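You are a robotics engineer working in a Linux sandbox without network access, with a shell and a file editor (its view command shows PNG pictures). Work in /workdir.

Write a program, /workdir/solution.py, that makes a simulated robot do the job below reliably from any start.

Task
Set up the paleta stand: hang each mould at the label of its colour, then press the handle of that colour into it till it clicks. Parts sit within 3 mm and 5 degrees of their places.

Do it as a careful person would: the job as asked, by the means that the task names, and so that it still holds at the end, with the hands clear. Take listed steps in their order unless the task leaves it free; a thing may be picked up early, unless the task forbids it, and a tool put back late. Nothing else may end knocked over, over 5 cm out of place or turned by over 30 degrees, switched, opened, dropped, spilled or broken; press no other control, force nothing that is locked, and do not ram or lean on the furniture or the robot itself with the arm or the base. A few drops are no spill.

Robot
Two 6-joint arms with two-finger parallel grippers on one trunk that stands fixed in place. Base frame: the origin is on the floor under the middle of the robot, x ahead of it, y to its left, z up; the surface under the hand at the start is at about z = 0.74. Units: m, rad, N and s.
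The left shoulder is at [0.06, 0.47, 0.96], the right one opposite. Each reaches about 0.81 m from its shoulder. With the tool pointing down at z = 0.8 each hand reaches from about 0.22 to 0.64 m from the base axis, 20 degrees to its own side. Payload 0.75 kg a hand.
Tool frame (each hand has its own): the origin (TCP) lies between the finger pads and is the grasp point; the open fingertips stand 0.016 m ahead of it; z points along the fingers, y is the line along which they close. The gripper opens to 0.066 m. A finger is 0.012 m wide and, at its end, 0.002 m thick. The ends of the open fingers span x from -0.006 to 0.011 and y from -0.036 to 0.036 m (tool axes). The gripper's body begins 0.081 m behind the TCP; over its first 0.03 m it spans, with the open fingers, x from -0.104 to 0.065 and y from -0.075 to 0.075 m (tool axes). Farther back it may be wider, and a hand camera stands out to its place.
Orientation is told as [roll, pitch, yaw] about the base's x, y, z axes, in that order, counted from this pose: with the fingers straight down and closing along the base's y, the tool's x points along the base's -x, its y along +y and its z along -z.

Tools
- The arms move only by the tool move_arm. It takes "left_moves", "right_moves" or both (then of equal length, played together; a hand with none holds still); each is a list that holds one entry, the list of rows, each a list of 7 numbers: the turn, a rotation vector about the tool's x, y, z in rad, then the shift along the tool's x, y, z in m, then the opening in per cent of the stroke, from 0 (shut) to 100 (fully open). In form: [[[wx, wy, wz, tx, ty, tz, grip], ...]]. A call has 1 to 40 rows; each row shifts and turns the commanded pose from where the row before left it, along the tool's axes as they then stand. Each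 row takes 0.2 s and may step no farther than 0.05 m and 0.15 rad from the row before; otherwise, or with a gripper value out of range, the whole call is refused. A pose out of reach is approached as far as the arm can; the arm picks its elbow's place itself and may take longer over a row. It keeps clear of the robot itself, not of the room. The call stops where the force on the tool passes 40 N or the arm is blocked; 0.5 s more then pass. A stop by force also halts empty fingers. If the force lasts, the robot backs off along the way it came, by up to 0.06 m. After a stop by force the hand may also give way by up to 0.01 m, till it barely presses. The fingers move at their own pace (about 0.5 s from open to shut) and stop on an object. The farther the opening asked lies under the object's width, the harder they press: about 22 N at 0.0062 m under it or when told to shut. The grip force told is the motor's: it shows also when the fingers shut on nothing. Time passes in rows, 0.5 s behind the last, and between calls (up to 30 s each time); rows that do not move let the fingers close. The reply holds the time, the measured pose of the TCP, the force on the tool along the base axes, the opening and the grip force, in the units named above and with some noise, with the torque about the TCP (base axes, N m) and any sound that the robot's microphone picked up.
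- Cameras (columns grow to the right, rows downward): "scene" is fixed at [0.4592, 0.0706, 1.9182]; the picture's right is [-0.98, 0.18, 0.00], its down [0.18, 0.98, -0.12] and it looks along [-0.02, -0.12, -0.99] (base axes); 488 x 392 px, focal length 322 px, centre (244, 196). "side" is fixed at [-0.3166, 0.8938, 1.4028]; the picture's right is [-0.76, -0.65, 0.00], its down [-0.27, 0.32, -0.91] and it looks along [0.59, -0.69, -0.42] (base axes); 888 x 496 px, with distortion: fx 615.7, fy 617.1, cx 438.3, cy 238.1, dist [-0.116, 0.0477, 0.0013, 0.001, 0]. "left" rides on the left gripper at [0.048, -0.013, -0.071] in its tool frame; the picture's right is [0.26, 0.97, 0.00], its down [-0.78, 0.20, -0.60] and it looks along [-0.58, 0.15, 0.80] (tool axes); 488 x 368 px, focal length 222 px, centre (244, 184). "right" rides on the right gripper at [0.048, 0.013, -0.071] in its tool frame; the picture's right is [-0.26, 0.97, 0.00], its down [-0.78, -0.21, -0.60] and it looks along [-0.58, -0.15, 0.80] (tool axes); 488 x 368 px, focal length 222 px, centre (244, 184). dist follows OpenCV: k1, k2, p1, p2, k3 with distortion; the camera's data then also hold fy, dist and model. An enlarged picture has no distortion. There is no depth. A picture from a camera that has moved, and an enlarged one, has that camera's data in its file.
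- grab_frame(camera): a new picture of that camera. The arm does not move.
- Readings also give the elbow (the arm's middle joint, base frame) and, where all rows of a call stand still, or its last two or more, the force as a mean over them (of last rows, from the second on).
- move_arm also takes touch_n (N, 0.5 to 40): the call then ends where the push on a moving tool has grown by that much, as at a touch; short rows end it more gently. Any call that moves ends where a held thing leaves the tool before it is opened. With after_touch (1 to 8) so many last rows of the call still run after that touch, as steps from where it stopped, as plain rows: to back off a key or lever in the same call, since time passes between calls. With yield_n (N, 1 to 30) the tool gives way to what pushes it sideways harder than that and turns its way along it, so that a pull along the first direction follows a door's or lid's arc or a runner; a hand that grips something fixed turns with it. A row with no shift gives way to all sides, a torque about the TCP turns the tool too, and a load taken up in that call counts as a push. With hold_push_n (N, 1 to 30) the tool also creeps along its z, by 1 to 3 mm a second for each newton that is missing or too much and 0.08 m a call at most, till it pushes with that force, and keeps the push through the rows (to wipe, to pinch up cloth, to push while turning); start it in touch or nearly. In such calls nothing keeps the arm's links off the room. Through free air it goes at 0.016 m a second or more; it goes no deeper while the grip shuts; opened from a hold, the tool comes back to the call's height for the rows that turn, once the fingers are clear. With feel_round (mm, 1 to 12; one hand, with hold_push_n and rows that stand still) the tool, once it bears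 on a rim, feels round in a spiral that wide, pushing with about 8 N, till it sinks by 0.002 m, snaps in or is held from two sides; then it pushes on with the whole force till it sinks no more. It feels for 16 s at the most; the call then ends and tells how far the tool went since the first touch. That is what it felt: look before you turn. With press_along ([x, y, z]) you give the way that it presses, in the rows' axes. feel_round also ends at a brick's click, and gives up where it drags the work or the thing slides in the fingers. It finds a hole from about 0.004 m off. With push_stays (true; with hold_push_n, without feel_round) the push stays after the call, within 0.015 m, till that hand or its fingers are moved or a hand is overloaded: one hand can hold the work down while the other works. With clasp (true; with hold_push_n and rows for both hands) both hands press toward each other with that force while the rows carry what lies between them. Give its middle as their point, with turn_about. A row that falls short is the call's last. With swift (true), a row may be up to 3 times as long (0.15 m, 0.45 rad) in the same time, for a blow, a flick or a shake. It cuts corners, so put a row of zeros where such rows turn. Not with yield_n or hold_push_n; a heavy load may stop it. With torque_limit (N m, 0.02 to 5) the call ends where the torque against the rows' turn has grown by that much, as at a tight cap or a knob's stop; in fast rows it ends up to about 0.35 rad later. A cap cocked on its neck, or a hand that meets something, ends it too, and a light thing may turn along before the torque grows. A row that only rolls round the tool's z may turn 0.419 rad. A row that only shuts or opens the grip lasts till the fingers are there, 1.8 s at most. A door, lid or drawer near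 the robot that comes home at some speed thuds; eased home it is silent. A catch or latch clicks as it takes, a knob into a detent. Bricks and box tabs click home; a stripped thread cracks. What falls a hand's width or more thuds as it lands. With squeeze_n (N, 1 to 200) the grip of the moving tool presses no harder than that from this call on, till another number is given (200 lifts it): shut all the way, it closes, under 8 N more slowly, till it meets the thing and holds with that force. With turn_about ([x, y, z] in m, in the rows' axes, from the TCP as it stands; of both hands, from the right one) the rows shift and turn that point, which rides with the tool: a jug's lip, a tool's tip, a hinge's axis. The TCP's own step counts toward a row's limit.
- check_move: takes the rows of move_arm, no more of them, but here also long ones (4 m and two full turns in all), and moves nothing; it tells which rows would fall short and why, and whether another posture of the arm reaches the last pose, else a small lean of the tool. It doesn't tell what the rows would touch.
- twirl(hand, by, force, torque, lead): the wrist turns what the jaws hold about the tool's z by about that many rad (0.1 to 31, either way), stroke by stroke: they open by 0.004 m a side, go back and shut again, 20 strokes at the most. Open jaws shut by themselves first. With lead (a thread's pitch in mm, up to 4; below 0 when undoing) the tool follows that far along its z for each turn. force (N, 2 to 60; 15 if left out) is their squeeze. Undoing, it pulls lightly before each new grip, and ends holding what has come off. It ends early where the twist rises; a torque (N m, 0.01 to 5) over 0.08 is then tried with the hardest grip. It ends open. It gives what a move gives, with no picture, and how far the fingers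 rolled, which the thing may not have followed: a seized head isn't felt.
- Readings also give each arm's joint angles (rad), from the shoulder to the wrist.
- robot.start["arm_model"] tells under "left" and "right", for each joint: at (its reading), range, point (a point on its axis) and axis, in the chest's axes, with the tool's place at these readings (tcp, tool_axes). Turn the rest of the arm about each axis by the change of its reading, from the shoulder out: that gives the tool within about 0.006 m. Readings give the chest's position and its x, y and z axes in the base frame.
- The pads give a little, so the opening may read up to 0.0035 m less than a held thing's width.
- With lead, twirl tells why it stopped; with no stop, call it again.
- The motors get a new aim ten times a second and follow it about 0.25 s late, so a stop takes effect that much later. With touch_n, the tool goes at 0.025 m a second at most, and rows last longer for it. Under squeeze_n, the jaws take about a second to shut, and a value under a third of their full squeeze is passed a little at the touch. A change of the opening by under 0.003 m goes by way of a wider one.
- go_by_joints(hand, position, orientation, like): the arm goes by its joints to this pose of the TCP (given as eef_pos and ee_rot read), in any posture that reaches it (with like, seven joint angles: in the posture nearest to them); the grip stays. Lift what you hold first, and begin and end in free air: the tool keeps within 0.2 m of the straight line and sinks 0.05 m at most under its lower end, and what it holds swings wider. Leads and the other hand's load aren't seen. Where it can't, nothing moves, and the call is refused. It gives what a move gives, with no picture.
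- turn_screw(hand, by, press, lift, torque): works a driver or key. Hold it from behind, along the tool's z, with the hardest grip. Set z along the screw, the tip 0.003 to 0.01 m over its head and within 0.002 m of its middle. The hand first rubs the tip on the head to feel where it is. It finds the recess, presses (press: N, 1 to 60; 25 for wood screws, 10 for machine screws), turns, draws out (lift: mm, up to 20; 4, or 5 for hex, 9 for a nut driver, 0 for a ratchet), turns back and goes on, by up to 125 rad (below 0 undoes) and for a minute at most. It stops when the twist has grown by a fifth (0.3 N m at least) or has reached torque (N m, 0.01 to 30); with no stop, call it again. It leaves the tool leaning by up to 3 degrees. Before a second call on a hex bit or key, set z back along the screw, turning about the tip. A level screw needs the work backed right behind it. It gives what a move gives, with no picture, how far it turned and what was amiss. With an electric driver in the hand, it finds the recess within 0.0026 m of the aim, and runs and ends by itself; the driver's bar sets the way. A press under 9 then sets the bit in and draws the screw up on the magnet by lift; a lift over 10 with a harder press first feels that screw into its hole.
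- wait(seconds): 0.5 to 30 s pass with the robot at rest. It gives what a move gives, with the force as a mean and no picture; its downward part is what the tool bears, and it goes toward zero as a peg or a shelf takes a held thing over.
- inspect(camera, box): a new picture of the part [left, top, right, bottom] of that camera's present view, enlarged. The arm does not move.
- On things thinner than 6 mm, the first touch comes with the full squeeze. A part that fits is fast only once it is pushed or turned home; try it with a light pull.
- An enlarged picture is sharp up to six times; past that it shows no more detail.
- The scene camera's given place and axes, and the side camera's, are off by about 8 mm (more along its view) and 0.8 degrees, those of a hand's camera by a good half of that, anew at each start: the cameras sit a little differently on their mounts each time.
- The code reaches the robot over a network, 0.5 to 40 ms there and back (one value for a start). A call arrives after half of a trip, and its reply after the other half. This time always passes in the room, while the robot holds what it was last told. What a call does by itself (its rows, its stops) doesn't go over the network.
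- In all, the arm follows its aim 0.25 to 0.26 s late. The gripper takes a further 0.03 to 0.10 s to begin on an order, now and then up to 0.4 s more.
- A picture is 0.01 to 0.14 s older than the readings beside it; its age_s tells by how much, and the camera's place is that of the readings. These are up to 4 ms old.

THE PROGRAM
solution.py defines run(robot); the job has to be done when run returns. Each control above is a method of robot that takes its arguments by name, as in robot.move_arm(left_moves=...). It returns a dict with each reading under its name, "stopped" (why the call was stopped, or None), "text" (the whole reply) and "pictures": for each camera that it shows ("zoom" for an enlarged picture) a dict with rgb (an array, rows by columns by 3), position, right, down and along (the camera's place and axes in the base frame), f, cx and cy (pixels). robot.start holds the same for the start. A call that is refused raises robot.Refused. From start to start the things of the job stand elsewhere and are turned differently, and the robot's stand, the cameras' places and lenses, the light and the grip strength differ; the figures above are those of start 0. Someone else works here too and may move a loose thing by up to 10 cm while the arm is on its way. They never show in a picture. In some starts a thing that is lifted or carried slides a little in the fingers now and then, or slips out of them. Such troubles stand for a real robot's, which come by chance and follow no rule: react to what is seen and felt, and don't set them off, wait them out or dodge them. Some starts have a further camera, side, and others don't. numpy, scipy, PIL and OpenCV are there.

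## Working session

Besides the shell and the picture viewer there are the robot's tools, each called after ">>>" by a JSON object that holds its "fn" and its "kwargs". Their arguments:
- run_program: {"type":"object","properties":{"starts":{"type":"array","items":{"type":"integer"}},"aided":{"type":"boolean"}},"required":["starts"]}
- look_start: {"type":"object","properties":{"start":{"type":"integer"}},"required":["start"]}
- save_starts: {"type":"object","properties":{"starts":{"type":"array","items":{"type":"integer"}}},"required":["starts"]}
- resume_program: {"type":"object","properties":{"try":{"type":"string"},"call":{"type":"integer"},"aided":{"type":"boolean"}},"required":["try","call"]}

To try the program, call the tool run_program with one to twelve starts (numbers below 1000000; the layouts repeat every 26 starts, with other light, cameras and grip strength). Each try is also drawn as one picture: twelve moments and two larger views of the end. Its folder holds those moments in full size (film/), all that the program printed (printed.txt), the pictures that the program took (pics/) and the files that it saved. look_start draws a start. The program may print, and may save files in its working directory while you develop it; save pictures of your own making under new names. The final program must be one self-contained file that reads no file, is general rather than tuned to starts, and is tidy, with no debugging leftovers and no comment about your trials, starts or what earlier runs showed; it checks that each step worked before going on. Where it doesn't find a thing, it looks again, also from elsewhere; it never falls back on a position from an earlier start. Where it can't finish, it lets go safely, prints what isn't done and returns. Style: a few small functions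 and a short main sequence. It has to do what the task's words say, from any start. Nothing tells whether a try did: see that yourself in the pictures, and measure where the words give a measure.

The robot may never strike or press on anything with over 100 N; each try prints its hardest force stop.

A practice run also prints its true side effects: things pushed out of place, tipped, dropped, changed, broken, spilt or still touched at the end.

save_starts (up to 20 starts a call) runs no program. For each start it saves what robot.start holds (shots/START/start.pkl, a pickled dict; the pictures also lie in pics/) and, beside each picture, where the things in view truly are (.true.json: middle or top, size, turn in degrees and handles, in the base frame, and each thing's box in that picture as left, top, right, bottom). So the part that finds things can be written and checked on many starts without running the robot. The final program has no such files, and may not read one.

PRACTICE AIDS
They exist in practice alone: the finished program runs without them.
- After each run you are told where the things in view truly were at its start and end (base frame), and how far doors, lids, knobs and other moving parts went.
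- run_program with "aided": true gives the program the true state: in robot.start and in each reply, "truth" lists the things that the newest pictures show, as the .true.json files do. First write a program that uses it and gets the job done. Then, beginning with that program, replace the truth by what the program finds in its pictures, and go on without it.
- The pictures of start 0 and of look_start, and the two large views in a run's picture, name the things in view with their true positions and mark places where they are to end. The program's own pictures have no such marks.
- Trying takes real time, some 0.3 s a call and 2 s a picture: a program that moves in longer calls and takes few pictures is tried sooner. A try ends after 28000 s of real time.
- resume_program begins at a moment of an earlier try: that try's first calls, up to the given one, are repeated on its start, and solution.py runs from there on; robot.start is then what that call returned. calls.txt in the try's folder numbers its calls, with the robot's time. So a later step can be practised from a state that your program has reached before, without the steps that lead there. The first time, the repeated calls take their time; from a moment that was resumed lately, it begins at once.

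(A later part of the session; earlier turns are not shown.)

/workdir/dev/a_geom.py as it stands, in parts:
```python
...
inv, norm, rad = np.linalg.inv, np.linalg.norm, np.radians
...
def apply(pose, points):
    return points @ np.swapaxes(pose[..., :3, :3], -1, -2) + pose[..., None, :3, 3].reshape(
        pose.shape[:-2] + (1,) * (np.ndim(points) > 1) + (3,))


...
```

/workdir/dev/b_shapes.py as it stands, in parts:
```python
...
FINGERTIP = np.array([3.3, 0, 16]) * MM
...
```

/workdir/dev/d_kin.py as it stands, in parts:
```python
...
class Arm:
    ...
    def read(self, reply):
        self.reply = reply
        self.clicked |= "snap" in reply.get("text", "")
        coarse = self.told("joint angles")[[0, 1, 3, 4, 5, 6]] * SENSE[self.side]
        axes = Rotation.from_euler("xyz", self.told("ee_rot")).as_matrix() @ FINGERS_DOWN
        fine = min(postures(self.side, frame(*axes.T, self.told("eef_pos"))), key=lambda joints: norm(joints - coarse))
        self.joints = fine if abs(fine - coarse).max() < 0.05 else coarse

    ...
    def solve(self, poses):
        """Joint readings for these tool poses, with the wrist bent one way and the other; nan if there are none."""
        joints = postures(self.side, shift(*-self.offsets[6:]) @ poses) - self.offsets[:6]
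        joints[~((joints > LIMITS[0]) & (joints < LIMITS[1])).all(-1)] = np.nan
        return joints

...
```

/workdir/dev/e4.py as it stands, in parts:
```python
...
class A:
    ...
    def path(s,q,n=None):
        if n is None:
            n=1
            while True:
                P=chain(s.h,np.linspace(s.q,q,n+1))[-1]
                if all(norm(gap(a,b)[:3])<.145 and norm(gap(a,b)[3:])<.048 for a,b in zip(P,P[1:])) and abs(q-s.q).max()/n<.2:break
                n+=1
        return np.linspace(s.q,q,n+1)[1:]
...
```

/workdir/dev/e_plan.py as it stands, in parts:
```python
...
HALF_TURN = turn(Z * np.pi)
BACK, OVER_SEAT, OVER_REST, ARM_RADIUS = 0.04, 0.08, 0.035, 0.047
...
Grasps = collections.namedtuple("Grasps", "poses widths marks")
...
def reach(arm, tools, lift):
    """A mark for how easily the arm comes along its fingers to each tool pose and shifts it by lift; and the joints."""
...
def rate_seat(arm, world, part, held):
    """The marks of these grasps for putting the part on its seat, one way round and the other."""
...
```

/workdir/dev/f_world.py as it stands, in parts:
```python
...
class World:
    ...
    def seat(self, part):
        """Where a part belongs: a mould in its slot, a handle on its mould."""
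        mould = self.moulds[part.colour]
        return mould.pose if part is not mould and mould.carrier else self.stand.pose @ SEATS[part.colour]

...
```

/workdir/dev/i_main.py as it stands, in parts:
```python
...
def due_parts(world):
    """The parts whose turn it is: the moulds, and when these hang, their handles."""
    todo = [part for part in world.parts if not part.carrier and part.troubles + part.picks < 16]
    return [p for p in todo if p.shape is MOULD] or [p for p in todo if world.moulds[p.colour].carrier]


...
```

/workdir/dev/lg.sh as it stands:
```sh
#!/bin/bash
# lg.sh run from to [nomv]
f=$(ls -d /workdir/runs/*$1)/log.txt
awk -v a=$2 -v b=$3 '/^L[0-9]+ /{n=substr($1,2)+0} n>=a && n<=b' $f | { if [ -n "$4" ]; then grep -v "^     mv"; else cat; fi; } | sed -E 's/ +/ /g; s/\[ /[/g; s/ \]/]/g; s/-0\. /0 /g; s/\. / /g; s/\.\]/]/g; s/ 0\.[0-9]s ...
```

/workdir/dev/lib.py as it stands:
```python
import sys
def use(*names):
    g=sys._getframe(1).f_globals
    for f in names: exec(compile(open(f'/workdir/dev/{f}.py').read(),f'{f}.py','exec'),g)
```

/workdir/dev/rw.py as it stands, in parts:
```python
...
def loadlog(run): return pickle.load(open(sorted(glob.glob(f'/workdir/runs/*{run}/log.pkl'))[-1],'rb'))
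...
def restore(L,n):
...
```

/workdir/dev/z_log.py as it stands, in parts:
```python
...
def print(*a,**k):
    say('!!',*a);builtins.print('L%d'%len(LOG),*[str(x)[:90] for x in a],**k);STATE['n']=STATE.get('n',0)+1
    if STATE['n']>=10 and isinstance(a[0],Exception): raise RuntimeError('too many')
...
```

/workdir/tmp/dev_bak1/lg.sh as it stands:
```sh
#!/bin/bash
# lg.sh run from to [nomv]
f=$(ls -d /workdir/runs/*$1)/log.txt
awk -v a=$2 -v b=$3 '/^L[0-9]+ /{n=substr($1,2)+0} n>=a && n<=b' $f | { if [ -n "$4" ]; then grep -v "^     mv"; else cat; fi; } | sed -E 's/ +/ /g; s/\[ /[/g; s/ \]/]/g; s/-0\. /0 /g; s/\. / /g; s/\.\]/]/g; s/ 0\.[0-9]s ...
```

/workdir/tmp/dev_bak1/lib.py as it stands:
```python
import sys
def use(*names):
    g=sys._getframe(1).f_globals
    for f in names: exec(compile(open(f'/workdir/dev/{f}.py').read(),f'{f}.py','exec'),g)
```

```bash
cd /workdir/dev; cp -r ../dev ../tmp/dev_022; W=230 ./lg.sh 022_start4 129 141; ls ../runs/022_start4; grep -c snap ../runs/022_start*/log.txt
```

```text
L129 r t482 d [0 0 0 -0.1 -0.2 0.1] ph:79/81 E[-8 2 2] tilt 105/105
 mv r 37 err [-0.1 0 -0.1 1.2 -0.7 2.1] q F [7.1 0.5 -5.3] o22.7
L130 r t484 d [0 0 0 0 0 0] load:33/33 d[0.2 0.4 -0.3 -0.9 0 -0.5] E[-8 2 3] tilt 105/105 rel[-1 0 2]
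## press
 mv r 603 err [0 -0.1 -0.2 0.4 -0.6 0.6] q [1.1, 0.61, 1.16, -1.25, 0.82, -1.56] F [-5.3 -12 -1.7] o22.7
L131 r t492 d [0.1 -0.2 0.2 0.1 0.6 2.3] st:80/84 load:31/34 d[0.3 0.2 -0.2 0.1 0.1 -0.3] E[-7 3 2] tilt 0/1 rel[0 0 2]
 mv r 100 err [-0.1 0.1 0.1 -1.2 -1.6 1.9] q F [-8.8 -11 2.1] o22.7
L132 r t493 d [0.3 0 -0.6 1.7 -0.3 -0.4] bo:44/44 pm:44/47 st:67/67 load:31/35 d[0.3 -0.1 0 -0.1 0 -0.1] E[-6 3 1] tilt 0/1 rel[0 0 1]
 mv r 8 err [0.1 -0.2 -0.1 0.1 -0.9 3] q F [0.8 3.1 2.8] o22.7
 mv r 13 err [0.1 -0.2 0 0 -1.1 0.8] q F [0.3 2.9 3.9] o22.7
 mv r 15 err [-0.6 0.1 -0.1 -0.1 -2.2 -4.1] q F [-7.9 -10.8 2.8] o22.7
 mv r 8 err [-0.4 0.3 0.1 0 -0.8 -1.7] q F [-6.8 -11.2 2.8] o22.7
 mv r 10 err [-0.1 0.3 0.2 -1.9 1.4 -0.7] q F [-6.9 -11.9 1.9] o22.7
 mv r 2 err [0.1 0 0.4 -0.8 2.8 -1] q F [-5.9 -12.2 3.3] o22.7
 mv r 8 err [0.9 -0.2 0 -0.4 2.4 6.8] q F [8.4 12.5 -4.8] o22.7
L133 r t499 d [0 0 -0.1 0.4 -0.1 0.2] bo:50/50 pm:25/25 st:55/55 load:23/23 d[-0.1 0 -0.2 0 0.2 -0.1] E[-6 3 1] tilt 1/1 rel[0 0 1]
 mv r 4 err [0.3 -0.4 -0.2 0.4 -0.1 3.9] q F [1.6 3.8 3.2] o22.7
 mv r 8 err [-0.5 0.4 -0.2 -0.1 -1.6 -4.4] q F [-6.1 -8.4 2.2] o22.7
 mv r 8 err [0 -0.1 0 1.1 0 3.7] q F [7.5 13.7 -4.3] o22.7
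L134 r t502 d [0 0 0.1 0 0.3 -0.4] bo:45/45 pm:26/26 st:55/55 load:23/23 d[0 0 -0.2 0 0.1 -0] E[-6 2 1] tilt 0/1 rel[0 -1 1]
 mv r 14 err [-0.5 0.4 0.1 0.7 -0.6 -5.3] q F [-7.8 -12.6 2.8] o22.7
 mv r 3 err [0.2 0.1 -0.1 1.6 -0.3 0.7] q F [-3 -6.4 2] o22.7
 mv r 2 err [0.4 0.1 0 0.4 0.7 -0.1] q F [1.4 1.2 1.9] o22.7
 mv r 5 err [0.4 -0.1 -0.2 -0.7 0.4 4.7] q F [1.1 1.9 2.4] o22.7
 mv r 2 err [0.4 -0.6 0.2 0.1 1.6 7.1] q F [-7.7 -11.8 3.1] o22.7
 mv r 1 err [1.1 -0.5 0 0.7 2.6 9.1] q F [-3.1 -1.6 2.3] o22.7
!! the pink handle did not click
## recover
 mv r 69 err [-0.1 -0.3 -0.1 -0.7 0.4 -0.6] q F [-0.4 -1 -5] o22.7
L135 SURVEY le:132/132 st:206/209 ho:164/222 ho:181/221 bo:284/337 bo:284/337 gh:48/48 yh:21/21 wh:57/58
## press
 mv r 124 err [0.5 -0.1 0.3 1.1 1.6 7.8] q [1.1, 0.62, 1.12, -1.22, 0.83, -1.59] F [5.4 12.3 -0.8] o22.7
L136 r t512 d [-0.1 0.1 0 -0.5 -0.6 -0.4] st:78/85 load:33/38 d[0.1 -2.4 0.3 -0.4 -0.2 -1.8] E[-3 2 2] tilt 3/3 rel[1 1 2]
 mv r 105 err [0 0.1 0.2 0.1 -2 2.5] q F [-8.2 -10.9 1.4] o22.7
L137 r t513 d [0 -0.1 0.2 0.2 1.4 -0.3] bo:28/28 pm:46/50 st:68/68 load:37/38 d[0.2 -0.3 0 0 0.1 -0.1] E[-5 2 1] tilt 1/0 rel[-1 0 1]
 mv r 8 err [0.1 -0.1 0 -0.2 -1.5 3.2] q F [1.1 1.8 2.7] o22.7
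 mv r 16 err [-0.3 0.2 0.2 -1.1 0.4 -1.9] q F [-4.6 -7.8 3.4] o22.7
 mv r 10 err [-0.1 0 0 -0.4 -0.1 -1.2] q F [-6.3 -10.9 2.6] o22.7
 mv r 11 err [-0.2 -0.1 0 -0.1 0.6 -1.1] q F [-7 -12.6 2.4] o22.7
 mv r 11 err [-0.2 0.1 -0.1 -0.6 1.2 -1.1] q F [-4 -8.5 2.6] o22.7
 mv r 4 err [0.4 -0.2 0.2 -0.6 2.4 2.9] q F [5.2 10.8 -5] o22.7
 mv r 1 err [-0.4 0 0.3 -0.2 1.2 2.9] q F [3.2 5.7 -4.9] o22.7
L138 r t519 d [0 0 0 0.2 -0.1 0] bo:36/36 pm:20/21 st:55/55 load:23/24 d[0 -0.2 -0.2 -0.2 0.1 -0] E[-5 1 1] tilt 1/0 rel[0 -1 0]
 mv r 6 err [0.1 -0.3 0 1.1 0.3 2] q F [2.5 2.1 2.4] o22.7
 mv r 11 err [-0.4 -0.2 0.1 0.6 -0.7 -0.4] q F [1.4 2.2 3.3] o22.7
 mv r 1 err [0.3 0.2 -0.1 0.1 -0.7 -1.2] q F [-5.4 -8 2.8] o22.7
 mv r 5 err [0.4 -0.4 0 1.1 0.8 4.8] q F [-5.8 -10.7 3.2] o22.7
 mv r 2 err [0 -0.4 0 0.6 0.1 4.8] q F [2.6 1.9 3.3] o22.7
 mv r 3 err [-0.5 -0.5 0.1 -0.3 -0.5 4.3] q F [0.9 1.2 5.6] o22.7 heard: snap
## let_go
 mv r 40 err [-0.4 0 0 1 0 2.5] q F [7.7 11.3 -4.6] o30.8
L139 r t527 d [0.2 0 -0.2 0.1 -0.4 -0.2] st:60/60 bo:56/56 gh:41/41 yh:53/59 wh:23/28 ph:37/39 E[-5 2 -0] tilt 0/0
 mv r 669 err [-0.5 -0.5 0 -0.9 -0.2 2] q [-0.3, -0.63, 1.85, -0.01, 2.0, 0.0] F [5 0.6 4.7] o30.8
L140 SURVEY le:132/132 st:379/380 ho:177/229 ho:178/229 bo:282/337 bo:282/337 gh:63/63 ph:63/63 yh:62/63 wh:60/61
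calls.txt
film
film.png
log.pkl
log.txt
pics
printed.txt
solution.py
../runs/022_start1/log.txt:4
../runs/022_start2/log.txt:4
../runs/022_start3/log.txt:4
../runs/022_start4/log.txt:4
```

View /workdir/runs/022_start4/film.png

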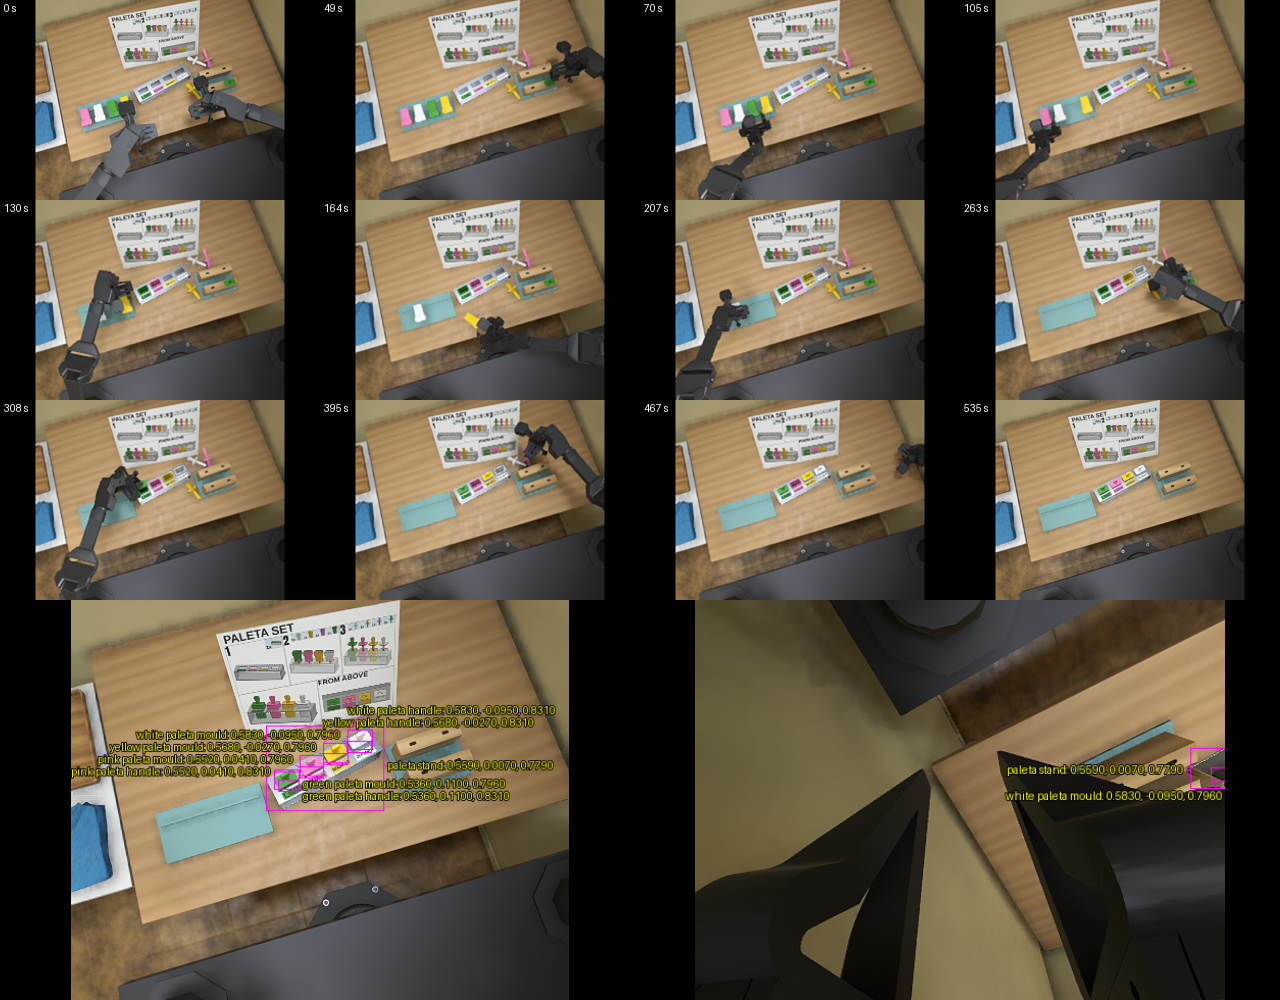

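>>> {"fn": "run_program", "kwargs": {"starts": [5,6,7,8,9,10,11,12], "aided": true}}

```text
start 5: the program ran to its end; ended at 526 s after 487 calls; force stops 0; side effects: none; picture: runs/023_start5/film.png
truly, at the start (base frame, m): paleta stand middle [0.419, -0.099, 0.779], turned -87.0 degrees; green paleta mould middle [0.44, 0.195, 0.765], turned -96.0 degrees; pink paleta mould middle [0.456, 0.338, 0.765], turned -96.0 degrees; yellow paleta mould middle [0.433, 0.123, 0.765], turned -96.0 degrees; white paleta mould middle [0.448, 0.267, 0.765], turned -96.0 degrees; green paleta handle middle [0.314, -0.453, 0.816], turned -108.0 degrees; pink paleta handle middle [0.523, -0.473, 0.758], turned -4.0 degrees; yellow paleta handle middle [0.282, -0.306, 0.758], turned -175.0 degrees; white paleta handle middle [0.412, -0.331, 0.797], turned 163.0 degrees; handle holder middle [0.366, -0.422, 0.78], turned -108.0 degrees; mould board middle [0.444, 0.231, 0.748], turned -96.0 degrees; paleta leaflet middle [0.679, -0.105, 0.873], turned -98.0 degrees
truly, at the end (base frame, m): paleta stand middle [0.419, -0.099, 0.779], turned -87.0 degrees; green paleta mould middle [0.414, 0.007, 0.796], turned 94.0 degrees; pink paleta mould middle [0.418, -0.063, 0.796], turned 93.0 degrees; yellow paleta mould middle [0.421, -0.134, 0.796], turned 93.0 degrees; white paleta mould middle [0.425, -0.203, 0.796], turned 93.0 degrees; green paleta handle middle [0.414, 0.007, 0.831], turned 94.0 degrees; pink paleta handle middle [0.418, -0.063, 0.831], turned -87.0 degrees; yellow paleta handle middle [0.421, -0.134, 0.831], turned 94.0 degrees; white paleta handle middle [0.425, -0.203, 0.831], turned 93.0 degrees; handle holder middle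 [0.376, -0.423, 0.78], turned -105.0 degrees
L72 something is in the right hand's way
L80 there is less room at the pink handle than it seemed
L100 the right arm finds no free way
gml-3 pml-8 yml-8> ymr-5 wml-9> wmr-4 ghr2 phr-3 yhr-3 whr-9> whr-0 whr-0 phr-8> phr-8> phr-7> phr1 | looks 147 cpu 118 real 992

start 6: the program ran to its end; ended at 412 s after 407 calls; force stops 0; side effects: pop handle yellow is still touched; picture: runs/023_start6/film.png
truly, at the start (base frame, m): paleta stand middle [0.51, -0.043, 0.779], turned 105.0 degrees; green paleta mould middle [0.449, 0.24, 0.765], turned -88.0 degrees; pink paleta mould middle [0.443, 0.384, 0.765], turned -88.0 degrees; yellow paleta mould middle [0.451, 0.168, 0.765], turned -88.0 degrees; white paleta mould middle [0.446, 0.312, 0.765], turned -88.0 degrees; green paleta handle middle [0.387, -0.422, 0.816], turned -76.0 degrees; pink paleta handle middle [0.548, -0.407, 0.756], turned 76.0 degrees; yellow paleta handle middle [0.365, -0.334, 0.816], turned -76.0 degrees; white paleta handle middle [0.613, -0.307, 0.758], turned 61.0 degrees; handle holder middle [0.414, -0.368, 0.78], turned -76.0 degrees; mould board middle [0.447, 0.276, 0.748], turned -88.0 degrees; paleta leaflet middle [0.734, -0.022, 0.873], turned -92.0 degrees
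truly, at the end (base frame, m): paleta stand middle [0.51, -0.043, 0.779], turned 105.0 degrees; green paleta mould middle [0.538, -0.145, 0.796], turned 105.0 degrees; pink paleta mould middle [0.52, -0.076, 0.796], turned 105.0 degrees; yellow paleta mould middle [0.502, -0.009, 0.796], turned 105.0 degrees; white paleta mould middle [0.483, 0.057, 0.796], turned 105.0 degrees; green paleta handle middle [0.538, -0.145, 0.831], turned -75.0 degrees; pink paleta handle middle [0.52, -0.076, 0.831], turned -76.0 degrees; yellow paleta handle middle [0.383, -0.338, 0.935], turned -75.0 degrees; white paleta handle middle [0.613, -0.307, 0.758], turned 61.0 degrees; handle holder middle [0.415, -0.369, 0.78], turned -76.0 degrees
L103 there is no place to lay the yellow handle down
L104 there is no place to lay the yellow handle down
L105 there is no place to lay the yellow handle down
L106 there is no place to lay the yellow handle down
L107 there is no place to lay the yellow handle down
L108 there is no place to lay the yellow handle down
L109 there is no place to lay the yellow handle down
L110 there is no place to lay the yellow handle down
L111 there is no place to lay the yellow handle down
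L112 there is no place to lay the yellow handle down
ion.py", line 1607, in run
    print(trouble)
    ~~~~~^^^^^^^^^
  File "solution.py", line 1620, in print
    if STATE['n']>=10 and isinstance(a[0],Exception): raise RuntimeError('too many')
                                                      ^^^^^^^^^^^^^^^^^^^^^^^^^^^^^^
RuntimeError: too many

gml-7> gmr-0 yml-4> ymr-0 wml-5 pml-7> pmr-4 ghr2 phr-7> phr1 yhr2 | looks 112 cpu 130 real 853

start 7: the program ran to its end; ended at 526 s after 463 calls; force stops 0; side effects: none; picture: runs/023_start7/film.png
truly, at the start (base frame, m): paleta stand middle [0.403, -0.06, 0.779], turned -82.0 degrees; green paleta mould middle [0.369, 0.252, 0.765], turned -80.0 degrees; pink paleta mould middle [0.345, 0.394, 0.765], turned -80.0 degrees; yellow paleta mould middle [0.381, 0.181, 0.765], turned -80.0 degrees; white paleta mould middle [0.357, 0.323, 0.765], turned -80.0 degrees; green paleta handle middle [0.296, -0.504, 0.758], turned -23.0 degrees; pink paleta handle middle [0.399, -0.497, 0.758], turned -112.0 degrees; yellow paleta handle middle [0.258, -0.305, 0.758], turned -102.0 degrees; white paleta handle middle [0.452, -0.3, 0.816], turned -91.0 degrees; mould board middle [0.363, 0.288, 0.748], turned -80.0 degrees; handle holder middle [0.411, -0.344, 0.78], turned -91.0 degrees; paleta leaflet middle [0.672, -0.057, 0.873], turned -100.0 degrees
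truly, at the end (base frame, m): paleta stand middle [0.403, -0.06, 0.779], turned -82.0 degrees; green paleta mould middle [0.388, 0.043, 0.796], turned 98.0 degrees; pink paleta mould middle [0.399, -0.025, 0.796], turned 98.0 degrees; yellow paleta mould middle [0.408, -0.095, 0.796], turned 98.0 degrees; white paleta mould middle [0.418, -0.165, 0.796], turned 98.0 degrees; green paleta handle middle [0.388, 0.043, 0.831], turned 99.0 degrees; pink paleta handle middle [0.399, -0.025, 0.831], turned 98.0 degrees; yellow paleta handle middle [0.408, -0.095, 0.831], turned 98.0 degrees; white paleta handle middle [0.418, -0.165, 0.831], turned -82.0 degrees
L134 the white handle is not where it was
gml-4 yml-7> ymr-2 pml-10> pml-4 wml-9> wmr-3 ghr-7> ghr-2> ghl1 phr-9> phr-3 yhr-8> yhr-2 whr1 whr2 | looks 146 cpu 124 real 962

start 8: the program ran to its end; ended at 210 s after 183 calls; force stops 0; side effects: pop mould pink is still touched; picture: runs/023_start8/film.png
truly, at the start (base frame, m): paleta stand middle [0.495, -0.048, 0.779], turned -73.0 degrees; green paleta mould middle [0.466, 0.252, 0.765], turned -95.0 degrees; pink paleta mould middle [0.48, 0.396, 0.765], turned -95.0 degrees; yellow paleta mould middle [0.46, 0.181, 0.765], turned -95.0 degrees; white paleta mould middle [0.473, 0.324, 0.765], turned -95.0 degrees; green paleta handle middle [0.347, -0.451, 0.764], turned -128.0 degrees; pink paleta handle middle [0.607, -0.436, 0.758], turned 120.0 degrees; yellow paleta handle middle [0.564, -0.245, 0.756], turned 63.0 degrees; white paleta handle middle [0.57, -0.365, 0.758], turned -21.0 degrees; mould board middle [0.47, 0.288, 0.748], turned -95.0 degrees; handle holder middle [0.446, -0.355, 0.78], turned -102.0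 degrees; paleta leaflet middle [0.719, -0.024, 0.873], turned -92.0 degrees
truly, at the end (base frame, m): paleta stand middle [0.495, -0.048, 0.779], turned -73.0 degrees; green paleta mould middle [0.464, 0.053, 0.796], turned 107.0 degrees; pink paleta mould middle [0.478, -0.018, 0.999], turned 105.0 degrees; yellow paleta mould middle [0.411, 0.123, 0.789], turned -63.0 degrees; white paleta mould middle [0.473, 0.324, 0.765], turned -95.0 degrees; green paleta handle middle [0.347, -0.451, 0.764], turned -128.0 degrees; pink paleta handle middle [0.607, -0.436, 0.758], turned 120.0 degrees; yellow paleta handle middle [0.564, -0.245, 0.756], turned 63.0 degrees; white paleta handle middle [0.57, -0.365, 0.758], turned -21.0 degrees; paleta leaflet middle [0.719, -0.024, 0.873], turned -92.0 degrees; handle holder middle [0.446, -0.355, 0.78], turned -102.0 degrees; mould board middle [0.47, 0.288, 0.748], turned -95.0 degrees
L21 the left arm was stopped: stopped in row 10 (left hand): the held thing left the tool; the
L38 the right arm cannot get there
L39 there is no place to lay the pink mould down
L40 there is no place to lay the pink mould down
L41 there is no place to lay the pink mould down
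L42 there is no place to lay the pink mould down
L43 there is no place to lay the pink mould down
L44 there is no place to lay the pink mould down
L45 there is no place to lay the pink mould down
L46 there is no place to lay the pink mould down
ion.py", line 1607, in run
    print(trouble)
    ~~~~~^^^^^^^^^
  File "solution.py", line 1620, in print
    if STATE['n']>=10 and isinstance(a[0],Exception): raise RuntimeError('too many')
                                                      ^^^^^^^^^^^^^^^^^^^^^^^^^^^^^^
RuntimeError: too many

gml-3 yml-4> pml-9> pmr-3 | looks 46 cpu 110 real 533

start 9: the program ran to its end; ended at 445 s after 363 calls; force stops 0; side effects: none; picture: runs/023_start9/film.png
truly, at the start (base frame, m): paleta stand middle [0.473, -0.056, 0.779], turned -116.0 degrees; green paleta mould middle [0.454, 0.246, 0.765], turned -84.0 degrees; pink paleta mould middle [0.44, 0.389, 0.765], turned -84.0 degrees; yellow paleta mould middle [0.461, 0.174, 0.765], turned -84.0 degrees; white paleta mould middle [0.447, 0.317, 0.765], turned -84.0 degrees; green paleta handle middle [0.358, -0.485, 0.758], turned 121.0 degrees; pink paleta handle middle [0.541, -0.332, 0.753], turned -128.0 degrees; yellow paleta handle middle [0.325, -0.307, 0.763], turned -161.0 degrees; white paleta handle middle [0.462, -0.289, 0.816], turned -90.0 degrees; mould board middle [0.45, 0.282, 0.748], turned -84.0 degrees; handle holder middle [0.422, -0.334, 0.78], turned -90.0 degrees; paleta leaflet middle [0.724, -0.008, 0.873], turned -93.0 degrees
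truly, at the end (base frame, m): paleta stand middle [0.473, -0.056, 0.779], turned -116.0 degrees; green paleta mould middle [0.52, 0.037, 0.796], turned 63.0 degrees; pink paleta mould middle [0.489, -0.025, 0.796], turned 63.0 degrees; yellow paleta mould middle [0.458, -0.087, 0.796], turned 63.0 degrees; white paleta mould middle [0.427, -0.15, 0.796], turned 64.0 degrees; green paleta handle middle [0.52, 0.037, 0.831], turned -117.0 degrees; pink paleta handle middle [0.489, -0.025, 0.831], turned 63.0 degrees; yellow paleta handle middle [0.458, -0.087, 0.831], turned -117.0 degrees; white paleta handle middle [0.427, -0.15, 0.831], turned -116.0 degrees
gml-4 pml-7 yml-4 wml-7 ghr-8> ghl-1 phr-8> phl-1 yhr-9> yhl-1 whr2 | looks 107 cpu 90 real 838

start 10: the program ran to its end; ended at 661 s after 655 calls; force stops 0; side effects: pop handle pink is still touched; picture: runs/023_start10/film.png
truly, at the start (base frame, m): paleta stand middle [0.584, -0.136, 0.779], turned -84.0 degrees; green paleta mould middle [0.498, 0.144, 0.765], turned -90.0 degrees; pink paleta mould middle [0.498, 0.288, 0.765], turned -90.0 degrees; yellow paleta mould middle [0.498, 0.072, 0.765], turned -90.0 degrees; white paleta mould middle [0.498, 0.216, 0.765], turned -90.0 degrees; green paleta handle middle [0.415, -0.483, 0.807], turned 82.0 degrees; pink paleta handle middle [0.707, -0.479, 0.758], turned 27.0 degrees; yellow paleta handle middle [0.449, -0.3, 0.758], turned -119.0 degrees; white paleta handle middle [0.618, -0.424, 0.756], turned 85.0 degrees; mould board middle [0.498, 0.18, 0.748], turned -90.0 degrees; handle holder middle [0.49, -0.453, 0.78], turned -94.0 degrees
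truly, at the end (base frame, m): paleta stand middle [0.584, -0.136, 0.779], turned -84.0 degrees; green paleta mould middle [0.572, -0.031, 0.796], turned 96.0 degrees; pink paleta mould middle [0.542, -0.107, 0.876], turned 96.0 degrees; yellow paleta mould middle [0.588, -0.17, 0.796], turned 97.0 degrees; white paleta mould middle [0.596, -0.241, 0.796], turned 96.0 degrees; green paleta handle middle [0.572, -0.031, 0.831], turned -83.0 degrees; pink paleta handle middle [0.557, -0.107, 0.908], turned 96.0 degrees; yellow paleta handle middle [0.588, -0.17, 0.831], turned 97.0 degrees; white paleta handle middle [0.596, -0.241, 0.831], turned -83.0 degrees; paleta leaflet middle [0.785, -0.188, 0.873], turned -89.0 degrees; mould board middle [0.498, 0.18, 0.748], turned -90.0 degrees; handle holder middle [0.49, -0.453, 0.78], turned -94.0 degrees
L107 something is in the right hand's way
L131 the white handle did not click
L136 the white handle did not click
L160 the pink handle did not click
L162 the stand is not where it was
L164 the stand is not where it was
L178 the pink handle is not seen in the hand
L181 the stand is not where it was
L184 the stand is not where it was
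L185 there is no place to lay the pink handle down
ion.py", line 1607, in run
    print(trouble)
    ~~~~~^^^^^^^^^
  File "solution.py", line 1620, in print
    if STATE['n']>=10 and isinstance(a[0],Exception): raise RuntimeError('too many')
                                                      ^^^^^^^^^^^^^^^^^^^^^^^^^^^^^^
RuntimeError: too many

gml-7> gmr-1 yml-5> ymr-1 pml-9> pmr-3 wml-9> wmr-5 ghr1 yhr-3 whr-9> whr-1 phr-12> phr-1 phr0 | looks 185 cpu 157 real 1195

start 11: the program ran to its end; ended at 519 s after 466 calls; force stops 0; side effects: none; picture: runs/023_start11/film.png
truly, at the start (base frame, m): paleta stand middle [0.419, -0.058, 0.779], turned -86.0 degrees; green paleta mould middle [0.428, 0.251, 0.765], turned -95.0 degrees; pink paleta mould middle [0.441, 0.394, 0.765], turned -95.0 degrees; yellow paleta mould middle [0.421, 0.179, 0.765], turned -95.0 degrees; white paleta mould middle [0.434, 0.322, 0.765], turned -95.0 degrees; green paleta handle middle [0.24, -0.233, 0.771], turned -154.0 degrees; pink paleta handle middle [0.506, -0.365, 0.756], turned 128.0 degrees; yellow paleta handle middle [0.258, -0.165, 0.758], turned 71.0 degrees; white paleta handle middle [0.506, -0.279, 0.756], turned -75.0 degrees; handle holder middle [0.385, -0.332, 0.78], turned -92.0 degrees; mould board middle [0.431, 0.287, 0.748], turned -95.0 degrees; paleta leaflet middle [0.672, -0.031, 0.873], turned -100.0 degrees
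truly, at the end (base frame, m): paleta stand middle [0.419, -0.058, 0.779], turned -86.0 degrees; green paleta mould middle [0.412, 0.047, 0.796], turned 93.0 degrees; pink paleta mould middle [0.417, -0.023, 0.796], turned 93.0 degrees; yellow paleta mould middle [0.422, -0.092, 0.796], turned 94.0 degrees; white paleta mould middle [0.427, -0.163, 0.796], turned 94.0 degrees; green paleta handle middle [0.412, 0.047, 0.831], turned 93.0 degrees; pink paleta handle middle [0.417, -0.023, 0.831], turned 93.0 degrees; yellow paleta handle middle [0.422, -0.092, 0.831], turned -86.0 degrees; white paleta handle middle [0.427, -0.163, 0.831], turned -86.0 degrees
gml-3 pml-7 wml-9> wmr-3 yml-10> ymr-5 ghr-3> ghr1 phr-7> phr1 yhr-8> yhr-1 whr-7> whr1 | looks 140 cpu 109 real 951

start 12: the program ran to its end; ended at 432 s after 406 calls; force stops 0; side effects: none; picture: runs/023_start12/film.png
truly, at the start (base frame, m): paleta stand middle [0.553, 0.013, 0.779], turned -86.0 degrees; green paleta mould middle [0.495, 0.3, 0.765], turned -93.0 degrees; pink paleta mould middle [0.502, 0.444, 0.765], turned -93.0 degrees; yellow paleta mould middle [0.492, 0.228, 0.765], turned -93.0 degrees; white paleta mould middle [0.498, 0.372, 0.765], turned -93.0 degrees; green paleta handle middle [0.383, -0.277, 0.758], turned -159.0 degrees; pink paleta handle middle [0.513, -0.449, 0.758], turned -59.0 degrees; yellow paleta handle middle [0.329, -0.203, 0.756], turned -31.0 degrees; white paleta handle middle [0.586, -0.251, 0.816], turned -106.0 degrees; mould board middle [0.497, 0.336, 0.748], turned -93.0 degrees; handle holder middle [0.535, -0.284, 0.78], turned -106.0 degrees
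truly, at the end (base frame, m): paleta stand middle [0.553, 0.013, 0.779], turned -86.0 degrees; green paleta mould middle [0.546, 0.117, 0.796], turned 94.0 degrees; pink paleta mould middle [0.55, 0.047, 0.796], turned 94.0 degrees; yellow paleta mould middle [0.555, -0.022, 0.796], turned 94.0 degrees; white paleta mould middle [0.559, -0.091, 0.796], turned 94.0 degrees; green paleta handle middle [0.546, 0.117, 0.831], turned 94.0 degrees; pink paleta handle middle [0.55, 0.047, 0.831], turned 94.0 degrees; yellow paleta handle middle [0.555, -0.022, 0.831], turned -86.0 degrees; white paleta handle middle [0.559, -0.091, 0.831], turned -86.0 degrees
gml-3 pml-6 yml-8> ymr-4 wml-7> wmr-3 ghr-7> ghl-2 phr-9> phl-2 yhr-2 whr2 | looks 127 cpu 93 real 852
```

```bash
cd /workdir/dev; W=200 ./lg.sh 023_start6 96 104; echo; W=200 ./lg.sh 023_start8 16 24; echo;  W=200 ./lg.sh 023_start8 32 40 1
```

```text
L96 r t345 d [0 -0.1 0 -0.1 -0.2 -0.3] bo:21/22 ym:97/104 wm:41/48 st:135/135 load:23/25 d[0 -0.3 -0.3 0 0.2 -0.1] E[0 -3 -0] tilt 1/1 rel[-1 1 -0]
 mv r 10 err [-0.2 0.2 -0.2 -0.7 -0.3 -3.1] q F [-8.1 -3.8 0.9] o6.7
 mv r 4 err [0 0.3 0.1 -0.7 0.6 -0.2] q F [-10 -5.2 1.5] o6.7
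 mv r 6 err [0.3 -0.5 0.1 0.6 0.8 3.9] q F [2 0.5 4.3] o6.7
 mv r 2 err [0.3 -0.4 0.1 0.4 0.7 4] q F [1.7 0.9 3.7] o6.7
 mv r 2 err [0.4 -0.4 0.1 0.7 1 3.8] q F [2.5 0.3 3.7] o6.7
 mv r 2 err [0.1 -0.4 0 0 0.4 3.8] q F [0.2 -1.7 5] o6.7 heard: snap
## let_go
 mv r 42 err [0.3 -0.2 0.2 0.7 1.6 4] q F [13.9 6.4 -2.6] o16.8
L97 r t354 d [0 0 0 0 0.1 0.4] st:149/152 ym:91/104 wm:23/28 gh:36/40 ph:42/42 E[0 -4 -1] tilt 0/0
## pick yh r2 w24 p29^ [364.6 -338.6 817.5]
 mv r 263 err [0.2 -0.2 -0.3 -1.6 -0.3 2.6] q [0.38, 0.45, 1.17, 0.03, 2.03, 0.18] F [11.1 5.8 1.6] o48.7
L98 r t357 d [-0.2 -0.1 -0.3 0.5 -0.3 -0.2] ho:86/114 wh:110/113 yh:58/65 E[0 -4 1] tilt 0/0
 mv r 117 err [-0.1 0.2 -0.2 -2.9 -0.7 2.3] q [0.39, 0.45, 1.56, 0.03, 1.65, 0.15] F [1.5 -0.1 2.8] o48.7
L99 r t359 d [0 0 -0.1 -0.7 -0.5 0.3] ho:45/89 wh:53/53 yh:56/65 E[0 -4 1] tilt 0/0
 mv r 14 err [-0.2 0.6 0 -3.6 -0.6 0.3] q F [2.5 0.9 2.3] o48.7
 mv r 11 err [0.1 -0.1 0 0 0.3 0.9] q F [1.1 0.8 3.3] o48.7
L100 r t360 d [0 0 0 -0.2 0.1 0.1] ho:55/87 yh:56/62 E[0 -4 1] tilt 0/0
 mv r 8 err [0 0 0 -0.1 -0.1 0.1] q F [2.4 0.8 4] o48.7
 mv r 8 err [0.1 -0.1 0 0.1 -0.5 0.5] q F [1.9 -0.2 3.8] o48.7
L101 r t362 d [-0.1 0.2 0 0.1 0.2 0.9] ho:133/155 yh:51/56 E[0 -4 2] tilt 0/0
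 mv r 77 err [0 -0.2 0.3 -1.5 0.1 2.3] q F [-0.4 0.5 -4.9] o22.9
L102 r t365 d [0 -0.1 0 0.2 -0.1 -0] ho:55/84 wh:101/105 load:43/49 d[0.1 7.8 0.1 4.6 0 1.5] E[0 -3 2] tilt 8/8 rel[-1 1 2]
!! there is no place to lay the yellow handle down
## recover
 mv r 38 err [0.1 0 0.2 -0.5 -1.1 2.6] q F [0.8 1 -5.9] o22.9
L103 SURVEY le:88/108 le:86/108 st:399/434 ho:88/117 ho:93/121 bo:268/306 ym:75/108 wm:72/107 gh:28/65 [gh 28/65 m-4] ph:38/65 wh:128/128
!! there is no place to lay the yellow handle down
## recover
L104 SURVEY le:88/108 le:88/108 st:400/434 ho:88/117 ho:89/117 bo:269/305 ym:73/108 wm:73/107 gh:25/65 [gh 25/65 m-8] ph:36/65 wh:128/128
!! there is no place to lay the yellow handle down
## recover

L16 l t97 d [0.1 -0.3 0.1 1.5 0 1] st:135/142 bo:147/148 gm:66/74 wm:48/49 ym:72/72 E[-7 7 0] tilt 90/90
 mv l 120 err [0 0 0.1 0.1 -1.6 4.1] q [-0.66, 0.49, 1.74, -0.02, 0.8, 2.49] F [1.7 -1.1 3.4] o65.8
L17 l t98 d [0.1 0 0 0.1 0.9 0.3] st:22/35 bo:63/63 ym:59/60 E[-7 7 1] tilt 90/90
 mv l 9 err [0.2 0.2 0.1 -1.3 0.5 0.9] q F [-0.6 0.3 4.5] o65.8
 mv l 11 err [0.2 0.2 0.1 -0.6 -0.1 -0.6] q F [-1 0.8 3.1] o65.8
 mv l 8 err [-0.2 -0.2 -0.1 1 -0.7 1.1] q F [2.3 -1.6 3.5] o65.8
L18 l t101 d [0 0 0 0 0.2 -0.1] st:20/25 bo:55/56 ym:56/58 E[-7 6 0] tilt 90/90
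 mv l 8 err [0 0 -0.1 -0.3 0.1 0.5] q F [1.5 -1.6 2.9] o65.8
 mv l 9 err [-0.3 -0.3 0.1 1.4 0.1 0.2] q F [-3.6 3.5 3.3] o65.8
 mv l 3 err [0.3 0.2 -0.1 -0.5 0.9 -1.3] q F [-8.4 6 1.5] o65.8
L19 l t103 d [0 0 0 0 0 -0.1] bo:32/32 ym:55/56 E[-7 6 1] tilt 89/90
 mv l 37 err [-0.2 -0.2 0 -0.9 -0.5 1.6] q F [-0.6 0.9 -6.1] o55.1
L20 l t106 d [0 0 0 0 0 0] st:22/33 load:54/56 d[-0.1 -0.4 0.2 0.4 -0.1 -0.2] E[-6 8 0] tilt 89/90 rel[4 2 0]
## lay_down
 mv l 136 err [-0.5 -2.4 -48.9 83.3 82.6 -38] q [-0.86, 0.59, 1.32, -0.08, 1.19, 1.27] F [8.6 -10.1 -0.5] o0.0 stopped in row 10 (left hand): the held thing left the tool; the commanded pose is now th
!! the left arm was stopped: stopped in row 10 (left hand): the held thing left the tool; the commanded pose is now the measured one
## recover
 mv l 589 err [0.2 -0.4 -0.3 -0.1 -2.5 0.6] q [0.59, -0.63, 1.85, -0.0, 2.0, -0.01] F [4.1 2.4 5.4] o0.0
L21 SURVEY le:81/113 le:79/113 [le 113/113 m113] st:441/457 ho:208/230 bo:321/326 gm:106/113 pm:93/94 [ym 41/63 m17] wm:88/94 gh:89/92 ph:133/134 yh:134/136 wh:115/115
## peek
 mv l 562 err [-0.1 0.1 0.1 -1.3 2 0.8] q [-0.67, 0.64, 1.21, -0.37, 1.43, -0.77] F [-9.9 7.3 -0.3] o66.0
L22 l t123 d [-0.3 0 0 -0.4 -1.8 0.2] st:60/73 bo:111/120 gm:37/37 ym:13/78 E[-15 -12 -30] tilt 96/15
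 examined ym ym:13/78 ym:24/83 [ym 124/145 m111]
## pick pm l-9 w46 p82^> [476.5 402.5 766.5]
 mv l 299 err [-0.2 0 0.1 0.6 -1.2 1.2] q [-0.14, 0.18, 1.75, -0.1, 1.07, -0.07] F [11.4 -1.2 0.6] o66.0
L23 l t130 d [0 -0.3 0.1 0.6 0.7 2] bo:148/151 wm:55/56 pm:68/69 E[-3 6 2] tilt 90/90
 mv l 124 err [0.1 0 0 1.5 -0.5 -0.9] q [-0.13, 0.41, 1.87, -0.09, 0.73, -0.07] F [1.9 1.1 3.4] o66.0
L24 l t131 d [0 -0.2 0 0 0.8 0.5] bo:63/63 wm:31/32 pm:71/74 E[-3 6 2] tilt 90/90
 mv l 14 err [0.1 0.3 0 -1.1 -0.3 -2] q F [-1.5 -0.2 3] o66.0
 mv l 10 err [0 0.1 0 0.6 -0.8 0.4] q F [-8.2 0.7 4.3] o66.0

L32 r t160 d [0.4 -0.5 0 3.2 5.8 2.6] st:214/231 gm:59/74 ym:32/79 pm:96/105 E[-9 6 1] tilt 84/84
L33 r t162 d [-0.3 0.2 -0.2 -2.4 0.5 -0.3] st:70/70 gm:13/23 ym:37/54 pm:154/156 E[-8 5 2] tilt 84/84
L34 r t164 d [-0.1 0.1 -0.1 0.1 0 -0.1] st:55/55 ym:24/47 pm:143/149 E[-8 5 2] tilt 84/84
L35 r t165 d [0 0.1 -0.1 -0.2 -0.1 -1.1] st:40/43 ym:15/40 pm:155/160 E[-8 5 1] tilt 84/84
L36 r t168 d [0 0 0 0 0 0] st:32/32 gm:19/36 ym:17/27 load:151/158 d[0.1 -0.3 -0.1 -0.2 -0.1 0.2] E[-8 5 1] tilt 84/84 rel[0 0 1]
## hang
L37 r t172 d [0.1 -0.6 0.3 1.8 -0.2 1.9] yh:97/98 st:108/110 load:127/129 d[-1.2 34.2 1.1 -0.5 0 3.4] E[-8 6 -1] tilt 35/35 rel[1 1 -0]
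!! the right arm cannot get there
## recover
L38 SURVEY le:112/112 st:395/410 ho:215/230 bo:330/335 gm:105/113 ym:86/126 ym:133/136 wm:90/94 gh:90/92 ph:133/134 yh:134/136 wh:115/115
!! there is no place to lay the pink mould down
## recover
L39 SURVEY le:112/112 st:395/410 ho:211/230 bo:327/329 gm:105/113 ym:132/136 wm:88/94 gh:90/92 ph:133/134 yh:135/136 wh:115/115
!! there is no place to lay the pink mould down
## recover
L40 SURVEY le:112/112 st:395/410 ho:213/230 bo:325/329 gm:106/113 ym:130/136 wm:89/94 gh:89/92 ph:133/134 yh:132/135 wh:115/115
!! there is no place to lay the pink mould down
## recover
```

```bash
cd /workdir/dev && cat > /workdir/tmp/d1.py <<'EOF'
import sys;sys.path.insert(0,'/workdir/dev')
exec(open('/workdir/dev/rw.py').read())
for run,n in (('023_start6',102),('023_start8',37)):
    L=loadlog(run);w,arm,v=restore(L,n);part=arm.load
    held=Grasps(inv(arm.grip)[None],np.array([arm.width]),np.zeros(1))
    print(run,[p.name for p in due_parts(w)],rate_seat(arm,w,part,held)[:,0],apply(held.poses,FINGERTIP)*1000)
    for way in (np.eye(4),HALF_TURN):
        t=w.seat(part)@way@held.poses;print(t[0,:3,2].round(2),reach(arm,t,Z*OVER_SEAT)[0],arm.solve(t).round(2))
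EOF
python3 /workdir/tmp/d1.py; W=180 ./lg.sh 023_start10 126 137
```

```text
023_start6 ['yellow handle', 'white handle'] [-inf -inf] [[ 0.06 -4.81 25.89]]
[ 0.37  0.09 -0.93] [-inf] [[[ 0.9   0.91  0.76 -0.29  1.15 -2.41]]

 [[ 0.9   0.91  0.76  2.85 -1.15  0.73]]]
[-0.37 -0.09 -0.92] [-inf] [[[nan nan nan nan nan nan]]

 [[nan nan nan nan nan nan]]]
023_start8 ['pink mould', 'yellow mould', 'white mould'] [-inf -inf] [[ -0.08   5.81 -10.29]]
[-0.06 -0.03 -1.  ] [-inf] [[[nan nan nan nan nan nan]]

 [[nan nan nan nan nan nan]]]
[ 0.06  0.03 -1.  ] [-inf] [[[nan nan nan nan nan nan]]

 [[nan nan nan nan nan nan]]]
L126 r t460 d [-0.1 0.1 0.2 -0.4 0 -0.6] st:37/40 wm:29/31 load:60/62 d[0 -0.1 0.2 -1.1 -0.1 -0.4] E[-6 -2 0] tilt 105/105 rel[-1 1 -1]
## press
 mv r 259 err [0.2 -0.1 -0.5 0.3 -1.7 1.9] q [0.68, 0.18, 2.14, -2.39, 0.8, -0.5] F [5.7 6.1 -4.2] o22.9
L127 r t466 d [0.2 0.1 -0.4 0.6 -1.4 0.3] wm:44/48 st:91/91 load:61/62 d[-0.1 0.3 0.1 0 0 -0.1] E[-5 -1 1] tilt 1/1 rel[0 2 -0]
 mv r 89 err [-0.2 0.2 0 -3.3 -5 -0.2] q F [-5.8 -4 3.7] o22.9
L128 r t468 d [0 -0.1 0 -1.6 -0.2 2.7] wm:67/70 st:77/81 load:57/62 d[-0.2 0 -0.1 0 0.1 0] E[-8 -2 3] tilt 1/1 rel[-3 0 2]
 mv r 5 err [-0.2 0.2 -0.3 -2.5 -4.4 -1.4] q F [-7.7 -5.8 2.7] o22.9
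 mv r 4 err [0.1 0.1 -0.2 -0.8 -1.1 -1.5] q F [-6.5 -5.2 2.4] o22.9
L129 r t469 d [-0.1 0 0 0.3 -0.8 -0.3] wm:63/67 st:68/72 load:59/62 d[-0.1 0 0 0 0 -0] E[-7 -4 3] tilt 1/1 rel[-2 -1 2]
 mv r 11 err [0.1 -0.1 0.4 -0.1 1.4 1.4] q F [-5.5 -4.1 3.6] o22.9
 mv r 12 err [0.2 -0.3 0.3 -0.4 0.6 1.2] q F [-1.6 -2.3 3.2] o22.9
 mv r 15 err [-0.2 0 -0.2 0.3 -1.1 -1.8] q F [-5.7 -5.3 5.4] o22.9
 mv r 9 err [-0.1 -0.2 0 -0.3 0.2 1.4] q F [-3.4 -2.1 4.6] o22.9
L130 r t472 d [0 0 -0.1 0.1 -0.3 0.4] wm:27/29 st:43/50 st:38/54 load:40/41 d[-0.1 -0.1 -0.2 0 0.1 -0.1] E[-7 -4 3] tilt 1/1 rel[-2 -2 2]
 mv r 9 err [-0.3 0 -0.2 -0.3 -0.4 -1.3] q F [-5.8 -3.8 3.9] o22.9
 mv r 7 err [0 0 -0.2 2.5 -1.7 0.1] q F [-6.6 -4 4.3] o22.9
 mv r 5 err [0.1 0.3 -0.3 -1.9 -0.6 -1.3] q F [7.3 4.6 -6] o22.9
 mv r 3 err [0.4 -0.1 0.1 0.8 0.6 0.4] q F [-6.5 -4.3 3.6] o22.9
 mv r 4 err [0 -0.4 -0.1 1.7 0.4 5.6] q F [-6.5 -3.7 8] o22.9
 mv r 0 err [0 -0.9 -0.3 1.7 0.4 7.2] q F [0.7 1.4 7.7] o22.9
 mv r 0 err [0 -1 -0.1 1.8 0.5 9.1] q F [-3.5 -2 10.5] o22.9
!! the white handle did not click
## recover
 mv r 73 err [0.2 0 0.1 0.3 1.9 3.4] q F [-2.4 -1.2 -6.4] o22.9
L131 SURVEY le:119/122 st:307/316 ho:216/229 bo:339/339 pm:91/126 wm:41/61 gh:42/66 ph:112/116 yh:62/65
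## press
 mv r 109 err [0.1 -0.5 -0.1 1.2 -2.3 2.3] q [0.67, 0.18, 2.14, -2.43, 0.78, -0.47] F [7 5.1 -3.6] o22.9
L132 r t483 d [0.1 -0.1 0 1.1 0.3 -0.3] wm:39/43 yh:26/27 st:90/93 load:65/69 d[-1 -5.7 0.2 -0.2 -0.1 -4] E[-5 -3 4] tilt 4/5 rel[-1 0 3]
 mv r 94 err [0.1 0.3 -0.3 0.8 -2 -1.9] q [0.58, 0.53, 1.97, -2.68, 0.95, -0.25] F [-5.6 -3.1 3.1] o22.9
L133 r t484 d [-0.1 0.1 0.2 -1.6 1.5 -0.7] wm:61/66 st:40/44 load:64/65 d[0.2 -0.4 0 -0.1 0.1 0.2] E[-6 -3 3] tilt 0/0 rel[-2 0 2]
 mv r 13 err [0 -0.2 0 0.6 -1.5 -0.7] q F [-4.6 -1.8 4.3] o22.9
 mv r 12 err [-0.3 0.1 -0.2 0.1 -2.8 -0.6] q F [-6.3 -3.8 4] o22.9
 mv r 12 err [0.1 0.3 0.2 -0.2 -1.2 -0.2] q F [-5 -4 4.6] o22.9
 mv r 12 err [-0.2 0.2 -0.1 0.1 -0.4 0.4] q F [-5.2 -3.5 4.9] o22.9
L134 r t487 d [0 -0.1 -0.1 0.3 -0.4 0.8] wm:33/36 st:28/28 load:42/43 d[0.1 0.3 -0.1 0 0.1 -0] E[-7 -3 3] tilt 1/0 rel[-2 -1 2]
 mv r 3 err [-0.1 -0.3 0.3 0.6 0.9 0.4] q F [-5.1 -4.4 5.3] o22.9
L135 r t488 d [0 0 0 0 -0.1 0.2] wm:34/37 st:27/27 load:45/47 d[0.1 0.2 -0.2 0.1 0.1 -0.1] E[-7 -4 3] tilt 1/0 rel[-2 -2 2]
 mv r 7 err [0.2 -0.1 0 -0.5 0.1 0.4] q F [-5.3 -4.5 5] o22.9
 mv r 8 err [-0.1 -0.1 0.1 -0.1 0.7 0] q F [-5.3 -4.6 5.5] o22.9
 mv r 4 err [0.6 -0.9 -0.2 1.5 1.4 6.2] q F [-7 -5.5 9.3] o22.9
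 mv r 1 err [0.9 -1.1 0.1 1.4 0.8 7.7] q F [2.7 2.8 9.6] o22.9
 mv r 0 err [1 -1.1 0.1 1.3 0.7 9.5] q F [-1.3 0.8 11.2] o22.9
!! the white handle did not click
## recover
 mv r 74 err [0.5 -0.4 -0.5 0 0 4.2] q F [-0.2 0 -5.9] o22.9
L136 SURVEY le:119/122 st:304/315 ho:214/226 bo:339/339 pm:92/126 wm:54/59 gh:43/66 ph:111/116 yh:63/65
## press
 mv r 104 err [0.3 -0.3 -0.2 2 -1.3 2.4] q [0.66, 0.24, 2.17, -2.55, 0.91, -0.35] F [5.9 5.2 -5.1] o22.9
L137 r t497 d [0 -0.2 -0.1 1.1 -0.2 0.1] wm:38/42 yh:31/31 st:89/90 load:68/75 d[0 -3.1 0.5 0.3 -0.3 -2.7] E[-3 -3 5] tilt 3/4 rel[1 0 4]
 mv r 89 err [-0.1 0.4 -0.2 0.1 -4.6 -1.9] q [0.58, 0.55, 1.97, -2.7, 1.02, -0.22] F [-6.4 -2.5 3.5] o22.9
```

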